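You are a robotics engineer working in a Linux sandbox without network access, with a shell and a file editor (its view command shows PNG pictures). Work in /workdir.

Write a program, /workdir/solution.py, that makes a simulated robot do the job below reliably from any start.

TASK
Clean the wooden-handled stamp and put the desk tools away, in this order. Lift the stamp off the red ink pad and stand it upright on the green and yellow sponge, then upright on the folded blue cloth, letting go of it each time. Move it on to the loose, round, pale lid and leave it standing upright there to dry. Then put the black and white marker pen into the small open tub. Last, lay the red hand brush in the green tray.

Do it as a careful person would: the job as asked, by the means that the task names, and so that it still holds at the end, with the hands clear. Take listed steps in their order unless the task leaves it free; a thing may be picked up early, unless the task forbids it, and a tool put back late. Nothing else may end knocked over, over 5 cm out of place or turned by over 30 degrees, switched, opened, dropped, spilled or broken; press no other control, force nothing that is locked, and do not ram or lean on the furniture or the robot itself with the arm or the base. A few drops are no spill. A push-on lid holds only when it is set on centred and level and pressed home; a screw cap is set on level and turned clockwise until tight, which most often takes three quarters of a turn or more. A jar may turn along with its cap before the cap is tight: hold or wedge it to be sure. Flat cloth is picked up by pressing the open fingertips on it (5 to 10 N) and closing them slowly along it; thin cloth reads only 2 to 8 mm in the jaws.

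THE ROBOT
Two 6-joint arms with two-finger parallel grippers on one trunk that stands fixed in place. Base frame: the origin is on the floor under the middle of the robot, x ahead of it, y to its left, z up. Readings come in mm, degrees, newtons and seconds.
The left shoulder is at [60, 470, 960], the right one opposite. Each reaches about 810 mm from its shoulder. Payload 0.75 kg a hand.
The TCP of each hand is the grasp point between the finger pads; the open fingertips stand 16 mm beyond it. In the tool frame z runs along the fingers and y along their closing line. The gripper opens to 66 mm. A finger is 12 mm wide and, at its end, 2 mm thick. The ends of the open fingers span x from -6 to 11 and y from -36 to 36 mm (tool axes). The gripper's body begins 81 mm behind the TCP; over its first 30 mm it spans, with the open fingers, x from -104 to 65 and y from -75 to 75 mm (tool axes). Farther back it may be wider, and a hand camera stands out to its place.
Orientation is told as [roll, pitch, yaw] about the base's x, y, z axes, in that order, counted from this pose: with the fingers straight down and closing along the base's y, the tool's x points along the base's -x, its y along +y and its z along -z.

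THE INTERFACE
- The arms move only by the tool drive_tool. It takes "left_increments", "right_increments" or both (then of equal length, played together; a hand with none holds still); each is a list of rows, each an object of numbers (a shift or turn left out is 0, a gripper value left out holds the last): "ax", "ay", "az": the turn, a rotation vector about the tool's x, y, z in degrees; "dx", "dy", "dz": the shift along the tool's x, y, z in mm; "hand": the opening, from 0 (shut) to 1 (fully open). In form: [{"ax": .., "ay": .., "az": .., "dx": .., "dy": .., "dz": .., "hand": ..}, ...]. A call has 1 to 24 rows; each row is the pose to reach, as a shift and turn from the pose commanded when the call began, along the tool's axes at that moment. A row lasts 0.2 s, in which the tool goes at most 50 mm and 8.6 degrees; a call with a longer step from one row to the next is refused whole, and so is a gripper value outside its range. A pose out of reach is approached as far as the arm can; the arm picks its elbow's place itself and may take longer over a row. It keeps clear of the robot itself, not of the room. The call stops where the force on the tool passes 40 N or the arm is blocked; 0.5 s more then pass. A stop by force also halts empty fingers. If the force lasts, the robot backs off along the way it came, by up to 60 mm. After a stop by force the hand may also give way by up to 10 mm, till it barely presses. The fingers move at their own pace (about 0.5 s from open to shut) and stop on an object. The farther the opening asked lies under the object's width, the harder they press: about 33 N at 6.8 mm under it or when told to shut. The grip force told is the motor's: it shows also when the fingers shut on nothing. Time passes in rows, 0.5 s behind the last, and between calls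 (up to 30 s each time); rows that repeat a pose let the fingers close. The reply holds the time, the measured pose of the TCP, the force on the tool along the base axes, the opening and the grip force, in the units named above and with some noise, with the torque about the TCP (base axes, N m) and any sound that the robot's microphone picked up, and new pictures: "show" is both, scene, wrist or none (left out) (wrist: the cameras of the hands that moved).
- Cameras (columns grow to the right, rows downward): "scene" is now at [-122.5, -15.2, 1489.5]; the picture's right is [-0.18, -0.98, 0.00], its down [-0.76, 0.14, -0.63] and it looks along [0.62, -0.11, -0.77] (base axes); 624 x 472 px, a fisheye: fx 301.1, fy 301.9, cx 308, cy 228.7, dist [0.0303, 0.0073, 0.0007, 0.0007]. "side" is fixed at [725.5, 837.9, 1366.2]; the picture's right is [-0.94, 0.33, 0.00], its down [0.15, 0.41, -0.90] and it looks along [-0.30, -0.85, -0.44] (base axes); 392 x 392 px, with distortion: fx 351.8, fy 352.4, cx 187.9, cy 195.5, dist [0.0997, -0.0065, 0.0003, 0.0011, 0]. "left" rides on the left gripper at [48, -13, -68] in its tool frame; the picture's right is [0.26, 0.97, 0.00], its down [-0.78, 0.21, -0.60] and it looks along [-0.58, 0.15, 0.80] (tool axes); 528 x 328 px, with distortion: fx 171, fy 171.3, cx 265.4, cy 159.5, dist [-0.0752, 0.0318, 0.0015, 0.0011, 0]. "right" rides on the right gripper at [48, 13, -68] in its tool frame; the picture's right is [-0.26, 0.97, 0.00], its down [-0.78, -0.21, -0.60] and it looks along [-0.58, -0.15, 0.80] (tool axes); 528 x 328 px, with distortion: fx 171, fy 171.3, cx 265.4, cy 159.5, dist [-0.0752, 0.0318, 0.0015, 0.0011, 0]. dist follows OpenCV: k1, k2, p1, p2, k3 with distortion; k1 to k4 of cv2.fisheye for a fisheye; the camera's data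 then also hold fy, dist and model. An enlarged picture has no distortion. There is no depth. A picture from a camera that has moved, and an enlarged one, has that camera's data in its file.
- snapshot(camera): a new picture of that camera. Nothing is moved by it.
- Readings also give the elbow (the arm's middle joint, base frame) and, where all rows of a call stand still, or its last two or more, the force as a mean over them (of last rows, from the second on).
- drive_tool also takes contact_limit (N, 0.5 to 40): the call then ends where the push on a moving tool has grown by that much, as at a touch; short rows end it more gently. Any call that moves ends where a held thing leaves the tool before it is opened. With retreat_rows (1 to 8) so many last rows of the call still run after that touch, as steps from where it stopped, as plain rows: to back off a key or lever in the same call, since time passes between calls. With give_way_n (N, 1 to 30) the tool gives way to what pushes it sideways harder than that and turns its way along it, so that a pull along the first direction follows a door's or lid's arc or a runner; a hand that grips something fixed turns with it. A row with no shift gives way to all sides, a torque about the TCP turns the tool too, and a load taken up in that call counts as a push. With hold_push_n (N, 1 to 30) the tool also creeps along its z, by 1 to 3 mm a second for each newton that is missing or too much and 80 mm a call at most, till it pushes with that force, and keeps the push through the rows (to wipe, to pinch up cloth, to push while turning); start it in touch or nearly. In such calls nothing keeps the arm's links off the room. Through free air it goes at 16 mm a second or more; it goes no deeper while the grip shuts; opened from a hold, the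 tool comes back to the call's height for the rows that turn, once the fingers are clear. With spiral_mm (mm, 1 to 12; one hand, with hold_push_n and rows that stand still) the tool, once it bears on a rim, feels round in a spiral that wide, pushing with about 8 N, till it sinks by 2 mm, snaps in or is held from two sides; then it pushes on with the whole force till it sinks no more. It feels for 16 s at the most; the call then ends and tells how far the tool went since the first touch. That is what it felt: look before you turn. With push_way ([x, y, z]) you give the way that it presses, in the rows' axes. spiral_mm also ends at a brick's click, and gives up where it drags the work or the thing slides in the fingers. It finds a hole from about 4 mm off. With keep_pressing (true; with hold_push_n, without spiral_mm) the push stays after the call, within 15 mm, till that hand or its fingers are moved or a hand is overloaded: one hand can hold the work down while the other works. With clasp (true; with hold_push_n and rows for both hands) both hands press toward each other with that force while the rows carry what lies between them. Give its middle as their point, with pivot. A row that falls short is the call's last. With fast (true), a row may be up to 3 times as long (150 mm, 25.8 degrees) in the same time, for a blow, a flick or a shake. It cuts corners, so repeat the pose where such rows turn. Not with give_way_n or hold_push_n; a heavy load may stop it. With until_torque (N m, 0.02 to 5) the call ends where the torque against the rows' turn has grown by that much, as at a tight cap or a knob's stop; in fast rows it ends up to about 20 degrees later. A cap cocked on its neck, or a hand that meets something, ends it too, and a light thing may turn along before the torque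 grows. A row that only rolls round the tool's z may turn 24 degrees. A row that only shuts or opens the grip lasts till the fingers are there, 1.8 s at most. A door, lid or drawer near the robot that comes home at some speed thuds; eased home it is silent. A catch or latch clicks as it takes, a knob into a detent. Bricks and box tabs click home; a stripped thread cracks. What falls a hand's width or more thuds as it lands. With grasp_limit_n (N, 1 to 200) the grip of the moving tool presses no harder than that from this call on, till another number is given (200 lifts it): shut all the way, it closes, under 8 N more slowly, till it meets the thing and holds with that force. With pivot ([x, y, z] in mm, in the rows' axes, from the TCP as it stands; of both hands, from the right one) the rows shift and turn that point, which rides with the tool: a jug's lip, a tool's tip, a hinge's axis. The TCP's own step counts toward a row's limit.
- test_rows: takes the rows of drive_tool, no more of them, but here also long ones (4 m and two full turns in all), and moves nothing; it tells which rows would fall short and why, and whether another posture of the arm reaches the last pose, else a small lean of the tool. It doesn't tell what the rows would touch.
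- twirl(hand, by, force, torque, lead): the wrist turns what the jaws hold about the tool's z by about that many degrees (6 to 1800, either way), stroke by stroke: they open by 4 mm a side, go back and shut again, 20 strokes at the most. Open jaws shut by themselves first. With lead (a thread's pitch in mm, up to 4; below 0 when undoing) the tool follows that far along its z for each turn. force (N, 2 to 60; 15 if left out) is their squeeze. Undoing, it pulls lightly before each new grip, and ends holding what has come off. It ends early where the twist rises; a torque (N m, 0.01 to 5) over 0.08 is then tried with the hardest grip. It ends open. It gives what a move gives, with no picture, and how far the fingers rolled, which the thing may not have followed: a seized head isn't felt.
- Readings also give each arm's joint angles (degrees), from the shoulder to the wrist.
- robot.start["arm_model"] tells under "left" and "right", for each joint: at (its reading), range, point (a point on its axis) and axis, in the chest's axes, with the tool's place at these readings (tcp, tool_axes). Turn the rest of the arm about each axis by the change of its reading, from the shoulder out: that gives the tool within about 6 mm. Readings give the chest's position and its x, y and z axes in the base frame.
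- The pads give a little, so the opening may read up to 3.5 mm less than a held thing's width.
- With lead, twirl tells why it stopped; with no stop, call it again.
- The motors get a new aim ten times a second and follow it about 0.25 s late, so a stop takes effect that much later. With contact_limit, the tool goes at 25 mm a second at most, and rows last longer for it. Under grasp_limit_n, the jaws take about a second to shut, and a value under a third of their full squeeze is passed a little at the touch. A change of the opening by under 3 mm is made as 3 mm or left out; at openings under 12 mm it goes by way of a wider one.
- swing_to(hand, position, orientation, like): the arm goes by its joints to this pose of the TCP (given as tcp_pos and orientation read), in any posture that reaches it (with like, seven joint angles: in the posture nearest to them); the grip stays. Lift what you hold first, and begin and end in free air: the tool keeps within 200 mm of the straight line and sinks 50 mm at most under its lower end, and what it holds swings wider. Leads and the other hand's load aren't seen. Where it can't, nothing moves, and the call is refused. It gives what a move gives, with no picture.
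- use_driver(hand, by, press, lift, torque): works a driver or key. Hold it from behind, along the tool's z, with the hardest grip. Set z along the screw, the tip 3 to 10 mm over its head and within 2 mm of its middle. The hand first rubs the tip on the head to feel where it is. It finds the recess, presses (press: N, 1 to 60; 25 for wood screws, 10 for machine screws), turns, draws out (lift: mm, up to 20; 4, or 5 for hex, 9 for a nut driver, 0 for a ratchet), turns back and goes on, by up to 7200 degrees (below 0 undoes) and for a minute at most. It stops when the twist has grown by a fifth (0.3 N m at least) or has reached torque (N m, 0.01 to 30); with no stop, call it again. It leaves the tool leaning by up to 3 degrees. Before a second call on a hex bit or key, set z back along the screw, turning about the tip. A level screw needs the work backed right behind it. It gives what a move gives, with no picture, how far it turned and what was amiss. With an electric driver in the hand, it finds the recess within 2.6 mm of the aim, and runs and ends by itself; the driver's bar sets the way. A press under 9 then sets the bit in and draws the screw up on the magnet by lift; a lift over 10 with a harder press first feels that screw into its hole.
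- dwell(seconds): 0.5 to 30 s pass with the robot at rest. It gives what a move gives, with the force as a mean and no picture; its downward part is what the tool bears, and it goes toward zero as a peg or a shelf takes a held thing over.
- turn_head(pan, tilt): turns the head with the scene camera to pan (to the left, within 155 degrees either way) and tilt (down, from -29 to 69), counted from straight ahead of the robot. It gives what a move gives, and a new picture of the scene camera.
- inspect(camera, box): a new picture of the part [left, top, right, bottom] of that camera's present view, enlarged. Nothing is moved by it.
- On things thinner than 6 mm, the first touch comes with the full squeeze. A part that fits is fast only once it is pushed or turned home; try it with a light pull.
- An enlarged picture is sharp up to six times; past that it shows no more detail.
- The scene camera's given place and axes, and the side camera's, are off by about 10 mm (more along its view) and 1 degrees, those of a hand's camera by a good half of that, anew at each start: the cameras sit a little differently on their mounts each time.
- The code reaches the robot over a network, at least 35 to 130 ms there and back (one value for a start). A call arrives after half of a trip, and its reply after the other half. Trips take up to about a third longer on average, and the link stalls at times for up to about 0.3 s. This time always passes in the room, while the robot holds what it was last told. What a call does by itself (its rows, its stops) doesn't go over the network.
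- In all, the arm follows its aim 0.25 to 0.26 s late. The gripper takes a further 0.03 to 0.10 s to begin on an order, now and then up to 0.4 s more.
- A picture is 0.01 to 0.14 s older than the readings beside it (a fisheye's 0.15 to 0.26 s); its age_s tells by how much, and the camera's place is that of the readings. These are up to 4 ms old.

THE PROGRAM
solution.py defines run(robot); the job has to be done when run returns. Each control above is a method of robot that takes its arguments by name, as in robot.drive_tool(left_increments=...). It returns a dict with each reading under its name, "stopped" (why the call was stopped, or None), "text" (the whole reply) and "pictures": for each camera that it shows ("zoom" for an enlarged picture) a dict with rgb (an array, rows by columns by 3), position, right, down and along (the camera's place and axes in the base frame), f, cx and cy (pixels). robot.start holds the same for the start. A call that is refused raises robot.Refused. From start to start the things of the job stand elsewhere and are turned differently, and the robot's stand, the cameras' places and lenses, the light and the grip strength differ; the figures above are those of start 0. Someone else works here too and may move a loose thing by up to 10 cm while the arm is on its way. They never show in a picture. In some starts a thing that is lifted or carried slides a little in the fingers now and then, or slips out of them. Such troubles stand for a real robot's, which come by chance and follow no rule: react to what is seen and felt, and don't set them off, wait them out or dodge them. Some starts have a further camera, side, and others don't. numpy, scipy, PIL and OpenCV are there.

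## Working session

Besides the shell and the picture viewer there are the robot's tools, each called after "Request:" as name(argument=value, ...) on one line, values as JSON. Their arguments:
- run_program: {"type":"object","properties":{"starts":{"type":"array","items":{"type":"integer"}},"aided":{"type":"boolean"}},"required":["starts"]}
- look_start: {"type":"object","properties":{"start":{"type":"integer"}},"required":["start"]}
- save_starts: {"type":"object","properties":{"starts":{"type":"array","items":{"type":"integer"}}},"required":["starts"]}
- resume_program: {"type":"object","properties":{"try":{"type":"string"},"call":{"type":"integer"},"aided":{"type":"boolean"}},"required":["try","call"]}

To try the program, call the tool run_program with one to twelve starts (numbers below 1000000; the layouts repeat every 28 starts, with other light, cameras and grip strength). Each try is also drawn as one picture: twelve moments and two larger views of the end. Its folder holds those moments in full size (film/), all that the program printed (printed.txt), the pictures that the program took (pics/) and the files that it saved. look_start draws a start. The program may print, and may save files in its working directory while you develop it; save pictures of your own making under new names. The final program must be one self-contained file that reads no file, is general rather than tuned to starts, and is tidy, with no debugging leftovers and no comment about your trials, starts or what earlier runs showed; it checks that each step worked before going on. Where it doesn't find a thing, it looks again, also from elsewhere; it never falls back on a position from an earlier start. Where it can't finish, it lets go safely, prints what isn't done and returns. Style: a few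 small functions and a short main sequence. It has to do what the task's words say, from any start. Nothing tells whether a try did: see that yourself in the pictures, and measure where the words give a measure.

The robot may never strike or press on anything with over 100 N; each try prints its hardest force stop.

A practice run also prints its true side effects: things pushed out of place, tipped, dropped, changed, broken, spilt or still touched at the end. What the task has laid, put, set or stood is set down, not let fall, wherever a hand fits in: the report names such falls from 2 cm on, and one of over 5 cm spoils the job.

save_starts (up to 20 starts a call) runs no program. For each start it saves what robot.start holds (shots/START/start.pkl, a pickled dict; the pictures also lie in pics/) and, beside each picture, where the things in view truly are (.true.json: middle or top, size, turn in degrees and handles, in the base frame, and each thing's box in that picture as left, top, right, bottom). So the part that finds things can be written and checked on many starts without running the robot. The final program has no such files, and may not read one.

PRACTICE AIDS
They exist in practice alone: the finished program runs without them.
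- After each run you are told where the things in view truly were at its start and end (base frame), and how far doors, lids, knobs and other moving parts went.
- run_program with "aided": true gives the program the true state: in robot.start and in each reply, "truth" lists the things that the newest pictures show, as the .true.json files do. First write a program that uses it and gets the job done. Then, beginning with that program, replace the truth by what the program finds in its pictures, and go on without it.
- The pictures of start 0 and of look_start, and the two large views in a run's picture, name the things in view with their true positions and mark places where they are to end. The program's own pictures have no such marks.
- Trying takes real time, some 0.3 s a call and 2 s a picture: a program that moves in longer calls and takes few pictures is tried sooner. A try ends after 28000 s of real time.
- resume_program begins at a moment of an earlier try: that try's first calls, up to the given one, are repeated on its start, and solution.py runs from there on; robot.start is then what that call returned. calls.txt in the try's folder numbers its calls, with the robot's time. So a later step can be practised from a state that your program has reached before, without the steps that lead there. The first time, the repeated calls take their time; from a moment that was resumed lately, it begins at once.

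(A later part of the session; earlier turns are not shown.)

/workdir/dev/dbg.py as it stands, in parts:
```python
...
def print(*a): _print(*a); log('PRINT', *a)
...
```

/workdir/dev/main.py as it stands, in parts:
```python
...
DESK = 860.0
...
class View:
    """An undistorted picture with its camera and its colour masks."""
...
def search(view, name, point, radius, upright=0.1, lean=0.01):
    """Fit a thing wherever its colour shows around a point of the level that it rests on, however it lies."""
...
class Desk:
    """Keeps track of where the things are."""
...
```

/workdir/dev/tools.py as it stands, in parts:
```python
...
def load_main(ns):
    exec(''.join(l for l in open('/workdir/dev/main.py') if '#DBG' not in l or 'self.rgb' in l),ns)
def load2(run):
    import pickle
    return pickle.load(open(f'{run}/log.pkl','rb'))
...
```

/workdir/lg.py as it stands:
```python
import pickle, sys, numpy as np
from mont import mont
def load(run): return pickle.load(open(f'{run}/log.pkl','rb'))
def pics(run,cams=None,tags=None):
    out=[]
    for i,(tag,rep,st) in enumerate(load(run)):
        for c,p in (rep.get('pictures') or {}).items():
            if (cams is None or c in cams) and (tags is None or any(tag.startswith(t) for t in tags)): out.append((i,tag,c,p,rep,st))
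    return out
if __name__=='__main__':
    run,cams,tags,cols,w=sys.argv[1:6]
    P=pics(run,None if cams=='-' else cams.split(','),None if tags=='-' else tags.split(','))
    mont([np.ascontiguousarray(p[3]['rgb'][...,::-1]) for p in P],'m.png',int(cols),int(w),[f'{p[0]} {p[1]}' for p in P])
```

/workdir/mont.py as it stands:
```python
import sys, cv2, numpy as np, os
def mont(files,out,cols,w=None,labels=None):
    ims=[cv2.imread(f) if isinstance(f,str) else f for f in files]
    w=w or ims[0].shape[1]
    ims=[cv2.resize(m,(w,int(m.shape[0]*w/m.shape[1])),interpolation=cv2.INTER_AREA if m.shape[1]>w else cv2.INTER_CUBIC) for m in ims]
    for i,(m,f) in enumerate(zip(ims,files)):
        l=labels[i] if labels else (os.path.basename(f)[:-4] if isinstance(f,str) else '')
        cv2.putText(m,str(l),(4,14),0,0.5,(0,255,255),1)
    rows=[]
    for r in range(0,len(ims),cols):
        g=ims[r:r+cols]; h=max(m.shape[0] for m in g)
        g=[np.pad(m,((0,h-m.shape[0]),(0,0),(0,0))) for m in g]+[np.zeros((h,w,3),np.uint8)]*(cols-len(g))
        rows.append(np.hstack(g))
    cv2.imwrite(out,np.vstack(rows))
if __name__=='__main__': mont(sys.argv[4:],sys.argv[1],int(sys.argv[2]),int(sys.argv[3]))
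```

```bash
cd /workdir && sed -n 420,900p dev/main.py
```

```text
        return view


# ---------------------------------------------------------------- the desk and its things

class Desk:
    """Keeps track of where the things are."""

    TILES = [np.array([470.0, y, DESK]) for y in (230, -150, -530)]

    def __init__(self, robot):
        self.robot, self.places, self.heights = robot, {}, {"stamp": DESK + 14}
        self.arms = [Arm(robot, "left", 1, 15), Arm(robot, "right", -1, -100)]
        for arm in self.arms:
            arm.look()
        self.camera = robot.turn_head(pan=-15, tilt=50)["pictures"]["scene"]

    def look(self, point, radius):
        """An enlarged view from the fisheye scene camera."""
        camera, offset = self.camera, point - self.camera["position"]
        across = np.array([offset @ camera["right"], offset @ camera["down"]])
        angle = np.arctan2(np.hypot(*across), offset @ camera["along"])
        middle = [camera["cx"], camera["cy"]] + camera["f"] * angle * across / (np.hypot(*across) + 1e-9)
        half = camera["f"] * np.arctan(radius / np.linalg.norm(offset))
        box = np.clip([middle - half, middle + half], 0, camera["rgb"].shape[1::-1])
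        return View(self.robot.inspect(camera="scene", box=box.astype(int).ravel().tolist())["pictures"]["zoom"])

    def clear_views(self):
        """Views of the whole desk with the arms out of the way."""
        for arm in self.arms:
            arm.park()
        return [(self.look(tile, 330), tile, 380) for tile in self.TILES]

    def ever_wider_views(self, name):
        """Where the thing was, then the whole desk, then from above with each hand."""
        if name in self.places:
            yield [(self.look(self.places[name].p, 230), self.places[name].p, 200)]
        yield self.clear_views()
        for tile in self.TILES:
            arm = self.arms[int(tile[1] < 0)]
            arm.go(Pose(tile + [-130, 0, 260], facing(0)))
            views = [(arm.look(), tile, 380)]
            arm.park()
            yield views

    def spot(self, name, views, sure=0.42):
        """Note a thing's place if these views show it; a poorer match will do where it was before."""
        if name == "lid" and "tub" in self.places:  # the tub's mouth looks like a lid
            for view, _, _ in views:
                view.blank(SHAPES["tub"], self.places["tub"])
        height = self.heights.get(name, DESK)
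        score, pose = best(search(view, name, np.r_[point[:2], height], radius) for view, point, radius in views)
        log_fit(name, min(views, key=lambda v: np.linalg.norm(v[1] - pose.p) if pose else 0)[0], SHAPES[name], score, pose)  #DBG
        found = score > sure or score > 0.25 and name in self.places and apart(pose, self.places[name]) < 20
        if found:
            self.places[name] = pose
        return found

    def glance(self, name):
        """A view of a thing that the hand may partly hide; its place is brought up to date if it shows."""
        view = self.look(self.places[name].p + 50 * UP, 230)
        self.spot(name, [(view, self.places[name].p, 200)], sure=0.3)
        return view

    def survey(self):
        views = self.clear_views()
        for name in SHAPES:
            self.spot(name, views)

    def forget(self, name):
        self.places.pop(name, None)
        self.heights[name] = min(self.heights.get(name, DESK), DESK + 14)

    def find(self, name):
        if not any(self.spot(name, views) for views in self.ever_wider_views(name)):
            raise Mishap(f"the {name} is nowhere to be seen")
        return self.places[name]


# ---------------------------------------------------------------- grasps and settings

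FLOORS = {"sponge": 32, "cloth": 20, "lid": 9, "tub": 4, "tray": 4}  # over the desk


def stamp_grasps(arm, stamp):
    """By the knob; a fallen stamp so that the hand can stand it up."""
    knob, axis = placed([0, 0, 61], stamp), stamp.R[:, 2]
    if is_upright(stamp):
        return [Pose(knob, facing(arm.azimuth(knob), tilt)) for tilt in (30, 40, 50, 60)]
    return [Pose(knob, facing(bearing(axis), max(68 - slant(axis), -28)))]


def pen_grasps(arm, pen):
    """Near either end, with the long part toward the tool's x."""
    return [Pose(placed([43 * end, 0, 16], pen), facing(bearing(end * pen.R[:, 0]))) for end in (-1, 1)]


def brush_grasps(arm, brush):
    """Where it balances; a fallen brush by the root of its handle."""
    point, tilts = ([-20, 0, 66], (0, 22)) if is_upright(brush) else ([40, 0, 66], (0, 0))
    return [Pose(placed(point, brush), facing(bearing(end * brush.R[:, 0]), tilt)) for end in (-1, 1) for tilt in tilts]


def tool_over(spot, foot, axes):
    """The tool's pose that puts a point of the held thing on a spot."""
    return Pose(spot - axes @ foot, axes)


def tilt_for(axis):
    """The tilt of the fingers that makes an axis of the held thing point up."""
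    return np.degrees(np.arctan2(-axis[0], -axis[2]))


def levelling_tilt(held):
    """The tilt of the fingers that levels a long thing."""
    return tilt_for(-np.sign(held.R[0, 0]) * held.R[:, 0]) - 90


def askew(arm, point):
    """A heading at which the wrist never comes straight, however the fingers are tilted."""
    return arm.azimuth(point) - 25 * arm.sign


def stamp_setting(arm, held, place, heading):
    """On the middle of its place, or a little nearer if that is at the end of the arm's reach."""
    outward, tilt = turn(z=arm.azimuth(place.p))[:, 0], tilt_for(held.R[:, 2])
    spot = place.p - outward * np.clip((place.p - arm.shoulder) @ outward - 720, 0, 30)
    return tool_over(spot, held.p, facing(askew(arm, spot) if tilt > 64 else arm.azimuth(spot), tilt))


def pen_setting(arm, held, tub, heading):
    """Leaning in the tub."""
    heading = askew(arm, tub.p)
    spot = tub.p + turn(z=heading) @ [-14, 0, 10]
    return tool_over(spot, placed([64 * np.sign(held.R[0, 0]), 0, 9], held), facing(heading, levelling_tilt(held) + 62))


def brush_setting(arm, held, tray, heading):
    """Along the tray, turned as little as need be, and toward its near side if it is far away."""
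    heading += wrap(2 * (bearing(tray.R[:, 0]) - heading)) / 2
    inward = tray.R[:, 1] * np.sign((arm.shoulder - tray.p) @ tray.R[:, 1])
    spot = tray.p + inward * np.clip(np.hypot(*(tray.p - arm.shoulder)[:2]) - 540, 0, 36)
    foot = placed([-6, 0, 0], held) if is_upright(held) else placed([0, 0, 35], held) + [0, 0, 18]
    return tool_over(spot, foot, facing(heading, levelling_tilt(held)))


# How each thing is handled: the ways to grasp and to set it, the distance from which the hand first looks at it, the
# jaws' opening as they come, the lift over its place before it goes down, how far it may seem turned in the hand, and
# how much more the hand sags when it sets the thing than when it grasps it.
Handling = namedtuple("Handling", "grasps setting distance opening hover slack sag")
HANDLING = {"stamp": Handling(stamp_grasps, stamp_setting, 135, 66, 45, 0.1, 0),
            "pen": Handling(pen_grasps, pen_setting, 135, 38, 95, 5, 10),
            "brush": Handling(brush_grasps, brush_setting, 150, 66, 70, 3, 0)}
CARRY = 1025  # the TCP's height with a thing in the hand


def floor_of(desk, target):
    return at_height(desk.places[target], DESK + FLOORS[target])


def crowding(desk, name, grasp):
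    """How far the tall things come into the room that the hand needs for a grasp."""
    tall = [placed([(x, 0, 0) for x in range(-half, half + 1, 10)], desk.places[other])
            for other, half in (("brush", 140), ("stamp", 10), ("tub", 20), ("core", 0)) if other != name and other in desk.places]
    return max([0.0] + [110 - np.hypot(*(points - grasp.p).T[:2]).min() for points in tall])


def choose_grasp(desk, arms, name, thing, target):
    """The arm and the grasp that leave most reach and room at both ends of the way."""
    how = HANDLING[name]

    def cost(arm, grasp):
        setting = how.setting(arm, relative(thing, grasp), floor_of(desk, target), heading_of(grasp))
        ends = [(arm.stretch(end), abs(arm.to_polar(end)[5])) for end in (shifted(grasp, 20 * UP), shifted(setting, 30 * UP))]
        strain = sum(max(stretch - 545, 0) + max(stretch - 575, 0) + 3 * max(roll - 155, 0) + 0.03 * roll for stretch, roll in ends)
        straight_wrist = 5 * max(10 - arm.bend(setting), 0) * (name == "stamp")
        return strain + straight_wrist + crowding(desk, name, grasp) + 30 * (1 + grasp.R[2, 2]) + 0.02 * arm.stretch(grasp)

    options = [(cost(arm, grasp), arm, index) for arm in arms for index, grasp in enumerate(how.grasps(arm, thing))]
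    log("   options", [(round(c), a.side[0], i) for c, a, i in options])  #DBG
    return min(options, key=lambda option: option[0])[1:]


# ---------------------------------------------------------------- picking up

def lookout(name, thing, grasp):
    """The tool's pose from which the hand camera sees all of a thing."""
    axes = facing(heading_of(grasp), np.clip(tilt_for(grasp.R[2]), 0, 30))
    return Pose(placed(middle_of(SHAPES[name]), thing) - axes @ [-32, 0, HANDLING[name].distance], axes)


def sight(arm, name, expected, reach):
    """A thing's pose by the hand camera, with the slant taken out that the arm's sag adds."""
    view, shape = arm.look(), SHAPES[name] if is_upright(expected) else LYING[name]
    guesses = [Pose(expected.p, turn(z=yaw) @ expected.R) for yaw in (0, -8, 8)]
    score, pose = fit(view, shape, guesses, (reach, reach / 3), leeway_of(expected, 15, reach / 3, 3))
    score /= max(view.share(shape, pose), 0.2)
    log_fit("hand:" + name, view, shape, score, pose, np.round(pose.p - expected.p, 1))  #DBG
    if score < 0.55 and reach > 30:
        score, pose = best([(score, pose), search(view, name, np.r_[expected.p[:2], DESK], 170, 20, 3)])
        log_fit("hand:search:" + name, view, shape, score, pose, np.round(pose.p - expected.p, 1))  #DBG
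    if score < (0.3 if reach > 30 else 0.08):
        raise Mishap(f"the {name} is not where it was")
    level = turn(z=bearing(pose.R[:, 0])) if is_upright(pose) else pose.R
    pivot = relative(HANDLING[name].grasps(arm, pose)[0], pose).p
    return Pose(pose.p + (pose.R - level) @ pivot, level)


def approach(desk, arm, name, target):
    """Close in on a thing under the hand camera's eye; returns the thing's pose and the grasp."""
    grasps, thing = HANDLING[name].grasps, desk.places[name]
    for _ in range(3):
        choice = choose_grasp(desk, [arm], name, thing, target)[1]
        above, expected = lookout(name, thing, grasps(arm, thing)[choice]), thing
        if apart(arm.pose, above) > 80 or abs(wrap(heading_of(arm.pose) - heading_of(above))) > 30:
            arm.rise(1070)
            arm.go(at_height(above, 1080))
        arm.go(above)
        thing = sight(arm, name, expected, 60)
        if apart(thing, expected) < 60 and np.trace(thing.R @ expected.R.T) > 2.8:
            break
    else:
        raise Mishap(f"the {name} can't be made out")
    grasp = grasps(arm, thing)[choice]
    arm.go(shifted(grasp, -55 * grasp.R[:, 2]), 6)
    thing = sight(arm, name, thing, 18)
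    return thing, grasps(arm, thing)[choice]


def way_out(desk, pen, skew):
    """The sideways shift that takes the pen out from under the brush's handle."""
    if "brush" not in desk.places:
        return np.zeros(3)
    brush = shifted(desk.places["brush"], skew)
    points = placed([(x, 0, 0) for x in range(-67, 68, 10)], relative(pen, brush))
    side = np.sign(points[:, 1].mean())
    return side * brush.R[:, 1] * max([0.0] + [42 - side * y for x, y, _ in points if abs(x) < 165])


def check_hold(arm, name):
    if not 10 < arm.gap < 45:
        raise Mishap(f"the {name} is not in the hand")


def pick(desk, arm, name, target):
    """Take a thing up; returns its pose in the hand, and how the arm's readings differ from the scene camera's."""
    thing, grasp = approach(desk, arm, name, target)
    arm.grip(HANDLING[name].opening)
    grasp = at_height(grasp, max(grasp.p[2], DESK + 16))
    arm.go(shifted(grasp, -30 * grasp.R[:, 2]), 3)
    if name == "pen":
        arm.touch_down()
        thing = at_height(thing, arm.pose.p[2] - 16)
    else:
        arm.go(shifted(grasp, -12 * grasp.R[:, 2]))
        arm.go(grasp, 6)
        thing = at_height(thing, np.clip(desk.places[name].p[2], thing.p[2] - 3, thing.p[2] + 12))
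    arm.grip(0)
    log_truth(name, "grasped")  #DBG
    check_hold(arm, name)
    held, arm.taken_at = relative(thing, arm.pose), arm.pose
    skew = (thing.p - desk.places[name].p) * [1, 1, 0] * (apart(thing, desk.places[name]) < 60)
    aside = way_out(desk, thing, skew) if name == "pen" else np.zeros(3)
    if aside.any():
        arm.go(shifted(arm.pose, 22 * UP), 6)
        arm.go(shifted(arm.pose, aside))
    arm.rise(CARRY)
    log_truth(name, "lifted")  #DBG
    check_hold(arm, name)
    return held, skew + HANDLING[name].sag * UP


# ---------------------------------------------------------------- putting down

def line_up(desk, arm, name, target, held, skew):
    """Bring a held thing over its place, as the scene camera sees both; returns the tool's pose for setting it down."""
    how, heading = HANDLING[name], heading_of(arm.pose)
    for looks in range(6):
        setting = arm.within_reach(how.setting(arm, held, shifted(floor_of(desk, target), skew), heading), drop=60)
        hover = shifted(setting, how.hover * UP)
        if looks and apart(arm.pose, hover) < 6:
            break
        height = max(hover.p[2] + 20, CARRY * (apart(arm.pose, hover) > 40))
        arm.rise(height)
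        arm.go(at_height(hover, height))
        arm.go(hover, 5)
        check_hold(arm, name)
        view, by_arm = desk.glance(target), Pose(placed(held.p, arm.pose), arm.pose.R @ held.R)
        guesses = [shifted(by_arm, -skew), shifted(by_arm, -skew * UP)]
        score, seen = fit(view, HELD[name], guesses, (36, 0), (20, 20, 0.1, how.slack, how.slack, 5))
        log_fit("held:" + name, view, HELD[name], score, seen, np.round(seen.p + skew - by_arm.p, 1), np.round(Rotation.from_matrix(seen.R @ by_arm.R.T).as_rotvec(degrees=True)))  #DBG
        if score > 0.12:
            held = relative(shifted(seen, skew), arm.pose)
    return setting


def put(desk, arm, name, target, held, skew):
    """Set a held thing down on its place; if it comes to bear at the wrong height or the place has moved, aim anew."""
    for _ in range(3):
        setting = line_up(desk, arm, name, target, held, skew)
        aimed_at = desk.places[target]
        log_truth(name, "hover")  #DBG
        arm.go(shifted(setting, 22 * UP), step=10)
        if name == "pen":  # it would turn in the fingers before the touch is felt
            arm.go(setting, 4, step=5)
        else:
            arm.touch_down()
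        check_hold(arm, name)
        log_truth(name, "down"); log("   dz %.1f" % (arm.pose.p[2] - setting.p[2]))  #DBG
        desk.glance(target)
        if abs(arm.pose.p[2] - setting.p[2]) < 15 and apart(desk.places[target], aimed_at) < 20:
            break
    let_go(arm)
    desk.heights[name], desk.places[name] = DESK + FLOORS[target], floor_of(desk, target)


def let_go(arm):
    arm.grip(min(66, arm.gap + 32))
    arm.taken_at = None
    arm.move(shifted(arm.pose, -55 * arm.pose.R[:, 2] + 35 * UP))
    arm.grip(66)
    arm.rise(1070)


def retreat(arm):
    """After a mishap: put back what is still in the hand, and get out of the way."""
    if arm.taken_at and arm.gap > 5:
        arm.rise(CARRY)
        arm.move(at_height(arm.taken_at, CARRY))
        arm.touch_down()
    if arm.gap < 60:
        let_go(arm)
    arm.park()


# ---------------------------------------------------------------- the job

def stamp_stands_on(desk, target):
    place, stamp = desk.find(target), desk.find("stamp")
    room = {"sponge": (28, 18), "cloth": (55, 55), "lid": (18, 18)}[target]
    log("   offset", np.round(relative(stamp, place).p[:2], 1))  #DBG
    return is_upright(stamp) and all(abs(relative(stamp, place).p[:2]) < room)


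def pen_leans_in(desk, target):
    tub = desk.find(target)
    view, guesses = desk.look(tub.p + 40 * UP, 230), [Pose(tub.p, turn(z=yaw)) for yaw in range(0, 360, 6)]
    score, pose = best(fit(view, pen_in_tub(flip), guesses, (8, 0), (5, 5, 3, 3, 3, 5)) for flip in (0, 180))
    log_fit("pen in tub", view, pen_in_tub(0), score, pose)  #DBG
    return score > 0.5


def brush_lies_in(desk, target):
    """By its two ends, or by the red in the tray's mouth where the wall hides too much of it."""
    tray = desk.find(target)
    view = desk.look(tray.p, 230)
    if desk.spot("brush", [(view, tray.p, 200)]):
        ends = placed([(-130, 0, 55), (142, 0, 70)], relative(desk.places["brush"], tray))
        log("   ends", np.round(ends[:, :2]).tolist())  #DBG
        return (abs(ends[:, :2]) < [175, 92]).all()
    red = (view.spots("red", DESK + 40) - tray.p) @ tray.R
    along = red[(abs(red[:, :2]) < [175, 92]).all(1), 0]
    return len(along) > 0 and np.ptp(along) > 230


IS_IN_PLACE = {"stamp": stamp_stands_on, "pen": pen_leans_in, "brush": brush_lies_in}


def transfer(desk, name, target):
    """Move a thing to its place until it is seen to be there."""
    for attempts_left in reversed(range(7)):
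        try:
            if IS_IN_PLACE[name](desk, target):
                return True
            if attempts_left:
                arm = choose_grasp(desk, desk.arms, name, desk.find(name), target)[0]
                log("==", name, target, arm.side)  #DBG
                desk.arms[arm is desk.arms[0]].park()
                put(desk, arm, name, target, *pick(desk, arm, name, target))
                log_truth(name, "left"); log_truth(target, "left")  #DBG
        except (Mishap, desk.robot.Refused) as mishap:
            print(f"{name} to {target}: {mishap}")
            desk.forget(name)
            for arm in desk.arms:
                retreat(arm)
    return False


STEPS = [("stamp", "sponge"), ("stamp", "cloth"), ("stamp", "lid"), ("pen", "tub"), ("brush", "tray")]


def run(robot):
    desk = Desk(robot)
    desk.survey()
    todo = list(dropwhile(lambda step: transfer(desk, *step), STEPS))
    if not todo:
        todo = [step for step in STEPS[2:4] if not transfer(desk, *step)]  # these must still hold
    for arm in desk.arms:
        arm.park()
    print("Not done: " + ", ".join(f"{name} to {target}" for name, target in todo) if todo else "Done.")
```

```bash
cd /workdir && cat dev/dbg.py dev/d.sh dev/exp.sh dev/x2.py; ls dev; ls
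```

```text
# ---- development wrapper
import pickle, traceback
_f = open('dbg.txt', 'w'); LOG = []; FITS = []; TRUTH = {}
NAMES = {'stamp':'rubber stamp','sponge':'sponge','cloth':'folded cleaning cloth','lid':'lid','tub':'small bowl cover tub','pen':'marker pen','brush':'hand brush','tray':'display tray'}
np.set_printoptions(suppress=True, precision=1)
def log(*a): _f.write(' '.join(map(str, a)) + '\n'); _f.flush()
def log_move(arm, goal):
    import sys
    f = sys._getframe(2); names = []
    while f and len(names) < 2 and f.f_code.co_name != '_run': names.append(f'{f.f_code.co_name}'); f = f.f_back
    r = arm.reading; h = arm.side; p = arm.pose
    log(f"   m#{len(LOG)-1}", '<'.join(names), h[0], 't=%.0f' % r['time'], np.round(p.p).astype(int), 'e', np.round(p.p - goal.p, 1), np.round(Rotation.from_matrix(p.R @ goal.R.T).as_rotvec(degrees=True)).astype(int), 'F', np.round(r[h+'_ft_force']).astype(int), 'gap', arm.gap, 'J', np.round(r[h+'_joint angles']).astype(int)[[0,1,3,4,5,6]])
def true_of(name):
    t = TRUTH.get(NAMES.get(name.split(':')[-1]))
    return None if t is None else (t.get('centre', t.get('top')), t.get('yaw'), t.get('tilt'))
def log_truth(name, tag):
    if TRUTH: log('   truth', tag, name, true_of(name))
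def log_fit(name, view, shape, score, pose, *more):
    FITS.append((name, view.id, view.eye, [(c, np.array(q)) for c, q in shape.parts], score, None if pose is None else tuple(pose)))
    log(f'   fit#{view.id}', name, '%.2f' % score, None if pose is None else (np.round(pose.p).astype(int).tolist(), round(bearing(pose.R[:, 0]))), *more, true_of(name) if TRUTH and name != 'tips' else '')
class Recorder:
    def __init__(s, r): s.r = r; s.start = r.start; s.Refused = r.Refused; LOG.append(('start', r.start, {}))
    def __getattr__(s, n):
        def call(**kw):
            rep = getattr(s.r, n)(**kw)
            for t in rep.get('truth', []) or []:
                k = 'small bowl cover tub' if t['name'] == 'tub' else t['name']
                if 'centre' in t or k not in TRUTH or 'centre' not in TRUTH[k]: TRUTH[k] = t
            for p in (rep.get('pictures') or {}).values(): p['id'] = len(LOG)
            LOG.append((n, rep, kw)); return rep
        return call
_run = run; _print = print
def print(*a): _print(*a); log('PRINT', *a)
def run(robot):
    try: _run(Recorder(robot))
    except Exception: log(traceback.format_exc()); raise
    finally: pickle.dump((LOG, FITS), open('log.pkl', 'wb'))
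#!/bin/bash
# d.sh RUN [from to] : compact debug log
grep -n "" /workdir/runs/$1/dbg.txt | grep -v ' tips ' | sed -E 's/  +/ /g; s/\[ /[/g; s/\.0([],)])/\1/g; s/ gap [0-9.]+ J/ J/' | cut -c1-150 | awk -F: -v a=${2:-1} -v b=${3:-9999} '$1>=a && $1<=b'
#!/bin/bash
# usage: exp.sh expfile  -> solution.py = main + exp (overrides run) + dbg
cd /workdir/dev; cat main.py $1 dbg.py > ../solution.py

# experiment: drop things on purpose, once each
_line_up = line_up; DROP = set()
def line_up(desk, arm, name, target, held, skew):
    if name not in DROP:
        DROP.add(name)
        rng = np.random.default_rng(int(abs(desk.robot.start['left_tcp_pos'][1]) * 10) + len(DROP))
        goal = desk.places[target].p; k = rng.uniform(0.0, 0.8)
        arm.move(Pose(arm.pose.p + (goal - arm.pose.p) * [1, 1, 0] * k, arm.pose.R))
        arm.grip(60); arm.grip(0); desk.robot.dwell(seconds=1); desk.look(goal, 400)
        log('DROPPED', k, true_of(name))
    return _line_up(desk, arm, name, target, held, skew)
def run(robot):
    desk = Desk(robot); desk.survey()
    print(transfer(desk, 'stamp', 'sponge'), transfer(desk, 'brush', 'tray'))
    for arm in desk.arms: arm.park()
base.py
build.sh
col.py
d.sh
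dbg.py
e1.py
e2.py
err.py
exp.sh
fits.py
head.py
main.py
main_v1.py
main_v2.py
motion.py
stats.py
t_col.py
t_decoy.py
t_fall.py
t_fall2.py
t_fall3.py
t_fall4.py
t_fall5.py
t_fing.py
t_fit.py
t_opt.py
t_plan.py
t_reach.py
t_shape.py
t_survey.py
t_x.py
tools.py
vis.py
vis0.py
vis1.py
x1.py
x2.py
x3.py
dev
lg.py
m.png
m2.png
m_scene0.png
m_scene1.png
m_side0.png
m_side1.png
mont.py
pics
runs
shots
solution.py
start0
t1.py
t2.py
t3.py
truths.txt
```

```bash
cd /workdir && cat dev/t_fall5.py dev/t_fall3.py; ls runs | tail -70 | tr '\n' ' '; df -h /workdir | tail -1
```

```text
from tools import *
import os,time,glob; os.chdir('/workdir'); load_main(globals())
runs=[f'015_start{r}' for r in (20,21,24,25,26)]+[f'016_start{r}' for r in (30,31,32,34,38,39,40)]+[f'017_start{r}' for r in (20,21,26,42,43)]
ims=[];labs=[];bad=[]
for r in runs:
    L,F=load2('runs/'+r); ins=[i for i,l in enumerate(L) if l[0]=='inspect']; k=[i for i,l in enumerate(L) if l[0]=='dwell'][0]
    t=[t for i in ins if k<i<k+22 for t in L[i][1]['truth'] if t['name']=='rubber stamp'][1]; c=np.array(t['centre']); after=[i for i in ins if i>k]
    ids=after[:1]+after[4:6] if r.startswith('016') else [i for i in after if L[i][2]['camera']=='scene'][2:3]
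    out=f'{r} t{t["tilt"]}'
    for i in ids:
        v=View(L[i][1]['pictures']['zoom']); hand=L[i][2]['camera']!='scene'
        s,p=search(v,'stamp',np.r_[c[:2],DESK],170,20,3) if hand else search(v,'stamp',Desk.TILES[0]+14*UP,380)
        out+=f' | {s:.2f} {np.round(placed([0,0,39],p)-c).astype(int)} t{slant(p.R[:,2]):.0f}'
        w=int(v.scale(c)*70); ims.append(crop(overlay(v,[(LYING['stamp'],p,(0,255,0))]),v.project(c),w)); labs.append(f'{r[-2:]} {i} {s:.2f}')
        if not hand:
            cv2.circle(v.masks['wood'],tuple(v.project(c).astype(int).tolist()),int(v.scale(c)*90),0,-1); bad.append(round(float(search(v,'stamp',Desk.TILES[0]+14*UP,380)[0]),2))
    print(out)
print('false',sorted(bad))
mont(ims,'m.png',11,140,labs)
from tools import *
import os,time,glob; os.chdir('/workdir'); load_main(globals())
res=[];cs=[];on=[];st=[]
for r in sorted(glob.glob('runs/01[46]_start*')):
    L,F=load2(r); ins=[i for i,l in enumerate(L) if l[0]=='inspect' and l[2]['camera']=='scene'][:2]
    c=np.array([t for t in L[0][1]['truth'] if t['name']=='rubber stamp'][0]['centre'])
    for i,tile in zip(ins,Desk.TILES):
        v=View(L[i][1]['pictures']['zoom'])
        if tile[1]>0: cs.append(round(search(v,'core',tile,460)[0],2)); st.append(round(search(v,'stamp',tile+14*UP,380)[0],2))
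        cv2.circle(v.masks['wood'],tuple(v.project(c).astype(int).tolist()),int(v.scale(c)*90),0,-1)
        res.append(round(search(v,'stamp',tile+14*UP,380)[0],2))
    for name,i,eye,parts,score,pose in F:
        if name in('stamp','hand:stamp') and i>9 and (i%2 or name!='stamp'):
            v=View(L[i][1]['pictures']['zoom']); v.eye=eye; p=Pose(*pose); keep=np.zeros_like(v.masks['wood']); cv2.circle(keep,tuple(v.project(placed([0,0,39],p)).astype(int).tolist()),int(v.scale(p.p)*60),1,-1); v.masks['wood']*=keep
            on.append((round(search(v,'core',np.r_[p.p[:2],DESK],200,*((20,3) if name!='stamp' else ()))[0],2),r[-7:],name,i))
f=lambda a:' '.join(map(str,a))
print('core',f(sorted(cs))); print('stamp',f(sorted(st))); print('false',f(sorted(res)[-8:])); print('core on stamp',[(float(a),*b) for a,*b in sorted(on)[-8:]])
003_start1 004_start1 005_start1 006_start1 007_start0 007_start13 007_start2 007_start23 007_start5 007_start6 008_start15 008_start2 008_start22 008_start27 008_start5 008_start8 009_start5 009_start8 010_start8 011_start8 012_start0 012_start15 012_start8 013_start0 013_start10 013_start12 013_start3 013_start7 013_start8 014_start0 014_start11 014_start14 014_start16 014_start17 014_start18 014_start19 014_start36 014_start4 014_start9 015_start20 015_start21 015_start24 015_start25 015_start26 015_start28 016_start29 016_start30 016_start31 016_start32 016_start34 016_start38 016_start39 016_start40 017_start20 017_start21 017_start26 017_start41 017_start42 017_start43 /dev/vda        252G  5.2G   76G   7% /
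```

```bash
cd /workdir/dev && cat > t_fall6.py <<'E'
from tools import *
import os,time,glob; os.chdir('/workdir'); load_main(globals())
runs=[f'015_start{r}' for r in (20,21,24,25,26)]+[f'016_start{r}' for r in (30,31,32,34,38,39,40)]+[f'017_start{r}' for r in (20,21,26,42,43)]
for r in runs:
    L,F=load2('runs/'+r); ins=[i for i,l in enumerate(L) if l[0]=='inspect']; k=[i for i,l in enumerate(L) if l[0]=='dwell'][0]
    t=[t for i in ins if k<i<k+22 for t in L[i][1]['truth'] if t['name']=='rubber stamp'][1]; c=np.array(t['centre']); after=[i for i in ins if i>k]
    core=[np.array(t.get('centre',t.get('top'))) for t in L[0][1]['truth'] if 'core' in t['name']]
    ids=after[:1]+after[4:6] if r.startswith('016') else [i for i in after if L[i][2]['camera']=='scene'][2:3]
    out=f'{r}'
    for i in ids:
        v=View(L[i][1]['pictures']['zoom']); hand=L[i][2]['camera']!='scene'
        s,p=search(v,'core',np.r_[c[:2],DESK],250,20,3) if hand else search(v,'core',Desk.TILES[0],460)
        out+=f' | {"h" if hand else "s"} {s:.2f} dcore {np.hypot(*(p.p-core[0])[:2]) if core and p else -1:.0f} dstamp {np.hypot(*(p.p-c)[:2]) if p else -1:.0f}'
    print(out)
E
python3 t_fall6.py
```

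```text
015_start20 | s 0.99 dcore 23 dstamp 267
015_start21 | s 0.99 dcore 12 dstamp 297
015_start24 | s 0.99 dcore 3 dstamp 194
015_start25 | s 0.99 dcore 63 dstamp 260
015_start26 | s 0.99 dcore -1 dstamp 131
016_start30 | s 0.99 dcore 22 dstamp 309 | h 0.98 dcore 11 dstamp 299 | h 0.83 dcore 303 dstamp 20
016_start31 | s 0.99 dcore 18 dstamp 370 | h 0.45 dcore 383 dstamp 31 | h 0.44 dcore 384 dstamp 29
016_start32 | s 0.99 dcore 21 dstamp 376 | h 0.90 dcore 367 dstamp 18 | h 0.89 dcore 369 dstamp 19
016_start34 | s 0.99 dcore 31 dstamp 221 | h 0.99 dcore 17 dstamp 195 | h 0.43 dcore 15 dstamp 194
016_start38 | s 0.99 dcore -1 dstamp 313 | h 0.90 dcore -1 dstamp 15 | h 0.95 dcore -1 dstamp 21
016_start39 | s 0.99 dcore -1 dstamp 332 | h 0.23 dcore -1 dstamp 30 | h 0.24 dcore -1 dstamp 28
016_start40 | s 0.99 dcore -1 dstamp 276 | h 0.36 dcore -1 dstamp 21 | h 0.41 dcore -1 dstamp 20
017_start20 | s 0.99 dcore 23 dstamp 179
017_start21 | s 0.99 dcore 13 dstamp 162
017_start26 | s 0.99 dcore -1 dstamp 179
017_start42 | s 0.99 dcore 12 dstamp 220
017_start43 | s 0.99 dcore 3 dstamp 234
```

```bash
cd /workdir && grep -H STOP runs/0{07,08,09,10,11,12,13,14,15,16,17}*/dbg.txt | cut -c1-190 | awk -F: '{k=$1; c[k]++; if(c[k]<=2) print}' | head -30; grep -h "core" runs/017*/dbg.txt | head -5
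```

```text
runs/007_start0/dbg.txt:   STOP stopped in row 10 (left hand): the force on the tool changed by as much as was asked; the commanded pose now lies on the row's line, as far along as the tool 
runs/007_start0/dbg.txt:   STOP stopped in row 10 (left hand): the force on the tool changed by as much as was asked; the commanded pose now lies on the row's line, as far along as the tool 
runs/007_start13/dbg.txt:   STOP stopped in row 10 (left hand): the force on the tool changed by as much as was asked; the commanded pose now lies on the row's line, as far along as the tool
runs/007_start13/dbg.txt:   STOP stopped in row 3 (left hand): the force on the tool changed by as much as was asked; the commanded pose now lies on the row's line, as far along as the tool 
runs/007_start2/dbg.txt:   STOP stopped in row 10 (left hand): the force on the tool changed by as much as was asked; the commanded pose now lies on the row's line, as far along as the tool 
runs/007_start2/dbg.txt:   STOP stopped in row 3 (left hand): the force on the tool changed by as much as was asked; the commanded pose now lies on the row's line, as far along as the tool g
runs/007_start23/dbg.txt:   STOP stopped in row 10 (left hand): the force on the tool changed by as much as was asked; the commanded pose now lies on the row's line, as far along as the tool
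runs/007_start23/dbg.txt:   STOP stopped in row 8 (left hand): the force on the tool changed by as much as was asked; the commanded pose now lies on the row's line, as far along as the tool 
runs/007_start5/dbg.txt:   STOP stopped in row 13 (left hand): the force on the tool changed by as much as was asked; the commanded pose now lies on the row's line, as far along as the tool 
runs/007_start5/dbg.txt:   STOP stopped in row 4 (left hand): the force on the tool changed by as much as was asked; the commanded pose now lies on the row's line, as far along as the tool g
runs/007_start6/dbg.txt:   STOP stopped in row 10 (left hand): the force on the tool changed by as much as was asked; the commanded pose now lies on the row's line, as far along as the tool 
runs/007_start6/dbg.txt:   STOP stopped in row 7 (left hand): the force on the tool changed by as much as was asked; the commanded pose now lies on the row's line, as far along as the tool g
runs/009_start5/dbg.txt:   STOP stopped in row 6 (left hand): the force on the tool changed by as much as was asked; the commanded pose now li
runs/009_start5/dbg.txt:   STOP stopped in row 4 (left hand): the force on the tool changed by as much as was asked; the commanded pose now li
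runs/009_start8/dbg.txt:   STOP stopped in row 14 (left hand): the force on the tool changed by as much as was asked; the commanded pose now l
runs/009_start8/dbg.txt:   STOP stopped in row 8 (left hand): the force on the tool changed by as much as was asked; the commanded pose now li
runs/013_start7/dbg.txt:   STOP stopped in row 6 (right hand): the held thing left the tool; the commanded pose is now the measured one
runs/014_start19/dbg.txt:   STOP stopped in row 6 (right hand): the held thing left the tool; the commanded pose is now the measured one
runs/017_start20/dbg.txt:   STOP stopped in row 2 (right hand): the force on the tool passed its limit at 41 N (the readings are from after the
runs/017_start20/dbg.txt:   STOP stopped in row 2 (right hand): the force on the tool passed its limit at 49 N (the readings are from after the
runs/017_start42/dbg.txt:   STOP stopped in row 6 (right hand): the force on the tool passed its limit at 40 N (the readings are from after the
runs/017_start42/dbg.txt:   STOP stopped in row 6 (right hand): the force on the tool passed its limit at 40 N (the readings are from after the
   fit#6 core 0.45 ([715, 140, 860], -1) None
   fit#6 core 0.45 ([734, 90, 860], 0) None
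   fit#7 core 0.46 ([710, -91, 860], -1) None
   fit#7 core 0.46 ([734, -140, 860], -1) None
   fit#6 core 0.45 ([723, 106, 860], 1) None
```

```bash
cd /workdir && dev/d.sh 017_start20 | grep 'fit#\|PRINT\|==\|STOP\|dz\|truth\|DROP' | tail -40
```

```text
216: fit#168 hand:brush 0.82 ([244, -501, 828], -84) [9.7 -41.4 -22.1] ([278, -456, 878], 94, 90)
220: STOP stopped in row 2 (right hand): the force on the tool passed its limit at 41 N (the readings are from after the
223: fit#173 hand:brush 0.44 ([239, -530, 828], -83) [-4.7 -29.9 0.9] ([278, -456, 878], 94, 90)
227: STOP stopped in row 2 (right hand): the force on the tool passed its limit at 40 N (the readings are from after the
230: STOP stopped in row 2 (right hand): the force on the tool passed its limit at 57 N (the readings are from after the
232: STOP stopped in row 3 (right hand): the force on the tool passed its limit at 49 N (the readings are from after the
234: STOP stopped in row 3 (right hand): the force on the tool passed its limit at 50 N (the readings are from after the
237: truth grasped brush ([278, -456, 878], 94, 90)
238:PRINT brush to tray: the brush is not in the hand
244: fit#188 tray 0.86 ([424, -539, 860], 97) ([437, -530, 880], -83, 0)
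245: fit#189 brush 0.69 ([234, -460, 850], -88) ([278, -456, 878], 94, 90)
247: fit#190 brush 0.71 ([234, -461, 851], -87) ([278, -456, 878], 94, 90)
249:== brush tray right
254: fit#193 hand:brush 0.92 ([238, -479, 855], -84) [4.4 -18.8 4. ] ([278, -456, 878], 94, 90)
258: fit#196 hand:brush 0.84 ([230, -472, 854], -82) [-8. 7.2 -1.3] ([278, -456, 878], 94, 90)
264: truth grasped brush ([275, -455, 878], 93, 89)
266: truth lifted brush ([275, -452, 1012], 93, 92)
269: fit#205 tray 0.63 ([431, -539, 860], 97) ([444, -531, 880], -84, 0)
270: fit#205 held:brush 0.08 ([394, -546, 947], -87) [1.3 -0.7 -1.1] [1. -1. -4.] ([436, -541, 971], 92, 89)
271: truth hover brush ([436, -541, 971], 92, 89)
278: truth down brush ([442, -540, 882], 90, 88)
279: dz -19.3
280: fit#212 tray 0.70 ([431, -539, 860], 97) ([444, -531, 880], -84, 0)
287: fit#219 tray 0.53 ([430, -539, 860], 96) ([443, -530, 880], -84, 0)
288: fit#219 held:brush -0.01 ([424, -561, 947], -86) [27.1 -17.4 -1.9] [2. -2. -2.] ([440, -541, 975], 91, 88)
289: truth hover brush ([440, -541, 975], 91, 88)
294: truth down brush ([441, -541, 882], 90, 88)
295: dz -19.1
296: fit#224 tray 0.70 ([430, -539, 860], 96) ([443, -530, 880], -84, 0)
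303: fit#231 tray 0.53 ([429, -539, 860], 96) ([442, -530, 880], -84, 0)
304: fit#231 held:brush 0.10 ([425, -561, 943], -86) [29.2 -18.1 -4.9] [-0. -4. -2.] ([439, -540, 974], 91, 88)
305: truth hover brush ([439, -540, 974], 91, 88)
310: truth down brush ([441, -540, 882], 90, 89)
311: dz -19.3
312: fit#236 tray 0.71 ([429, -538, 860], 96) ([442, -530, 880], -84, 0)
317: truth left brush ([429, -539, 882], 88, 90)
318: truth left tray ([428, -529, 880], -86, 0)
319: fit#241 tray 0.88 ([416, -537, 860], 95) ([428, -529, 880], -86, 0)
320: fit#242 brush 0.66 ([393, -543, 844], -93) ([429, -539, 882], 88, 90)
322:PRINT False True
```

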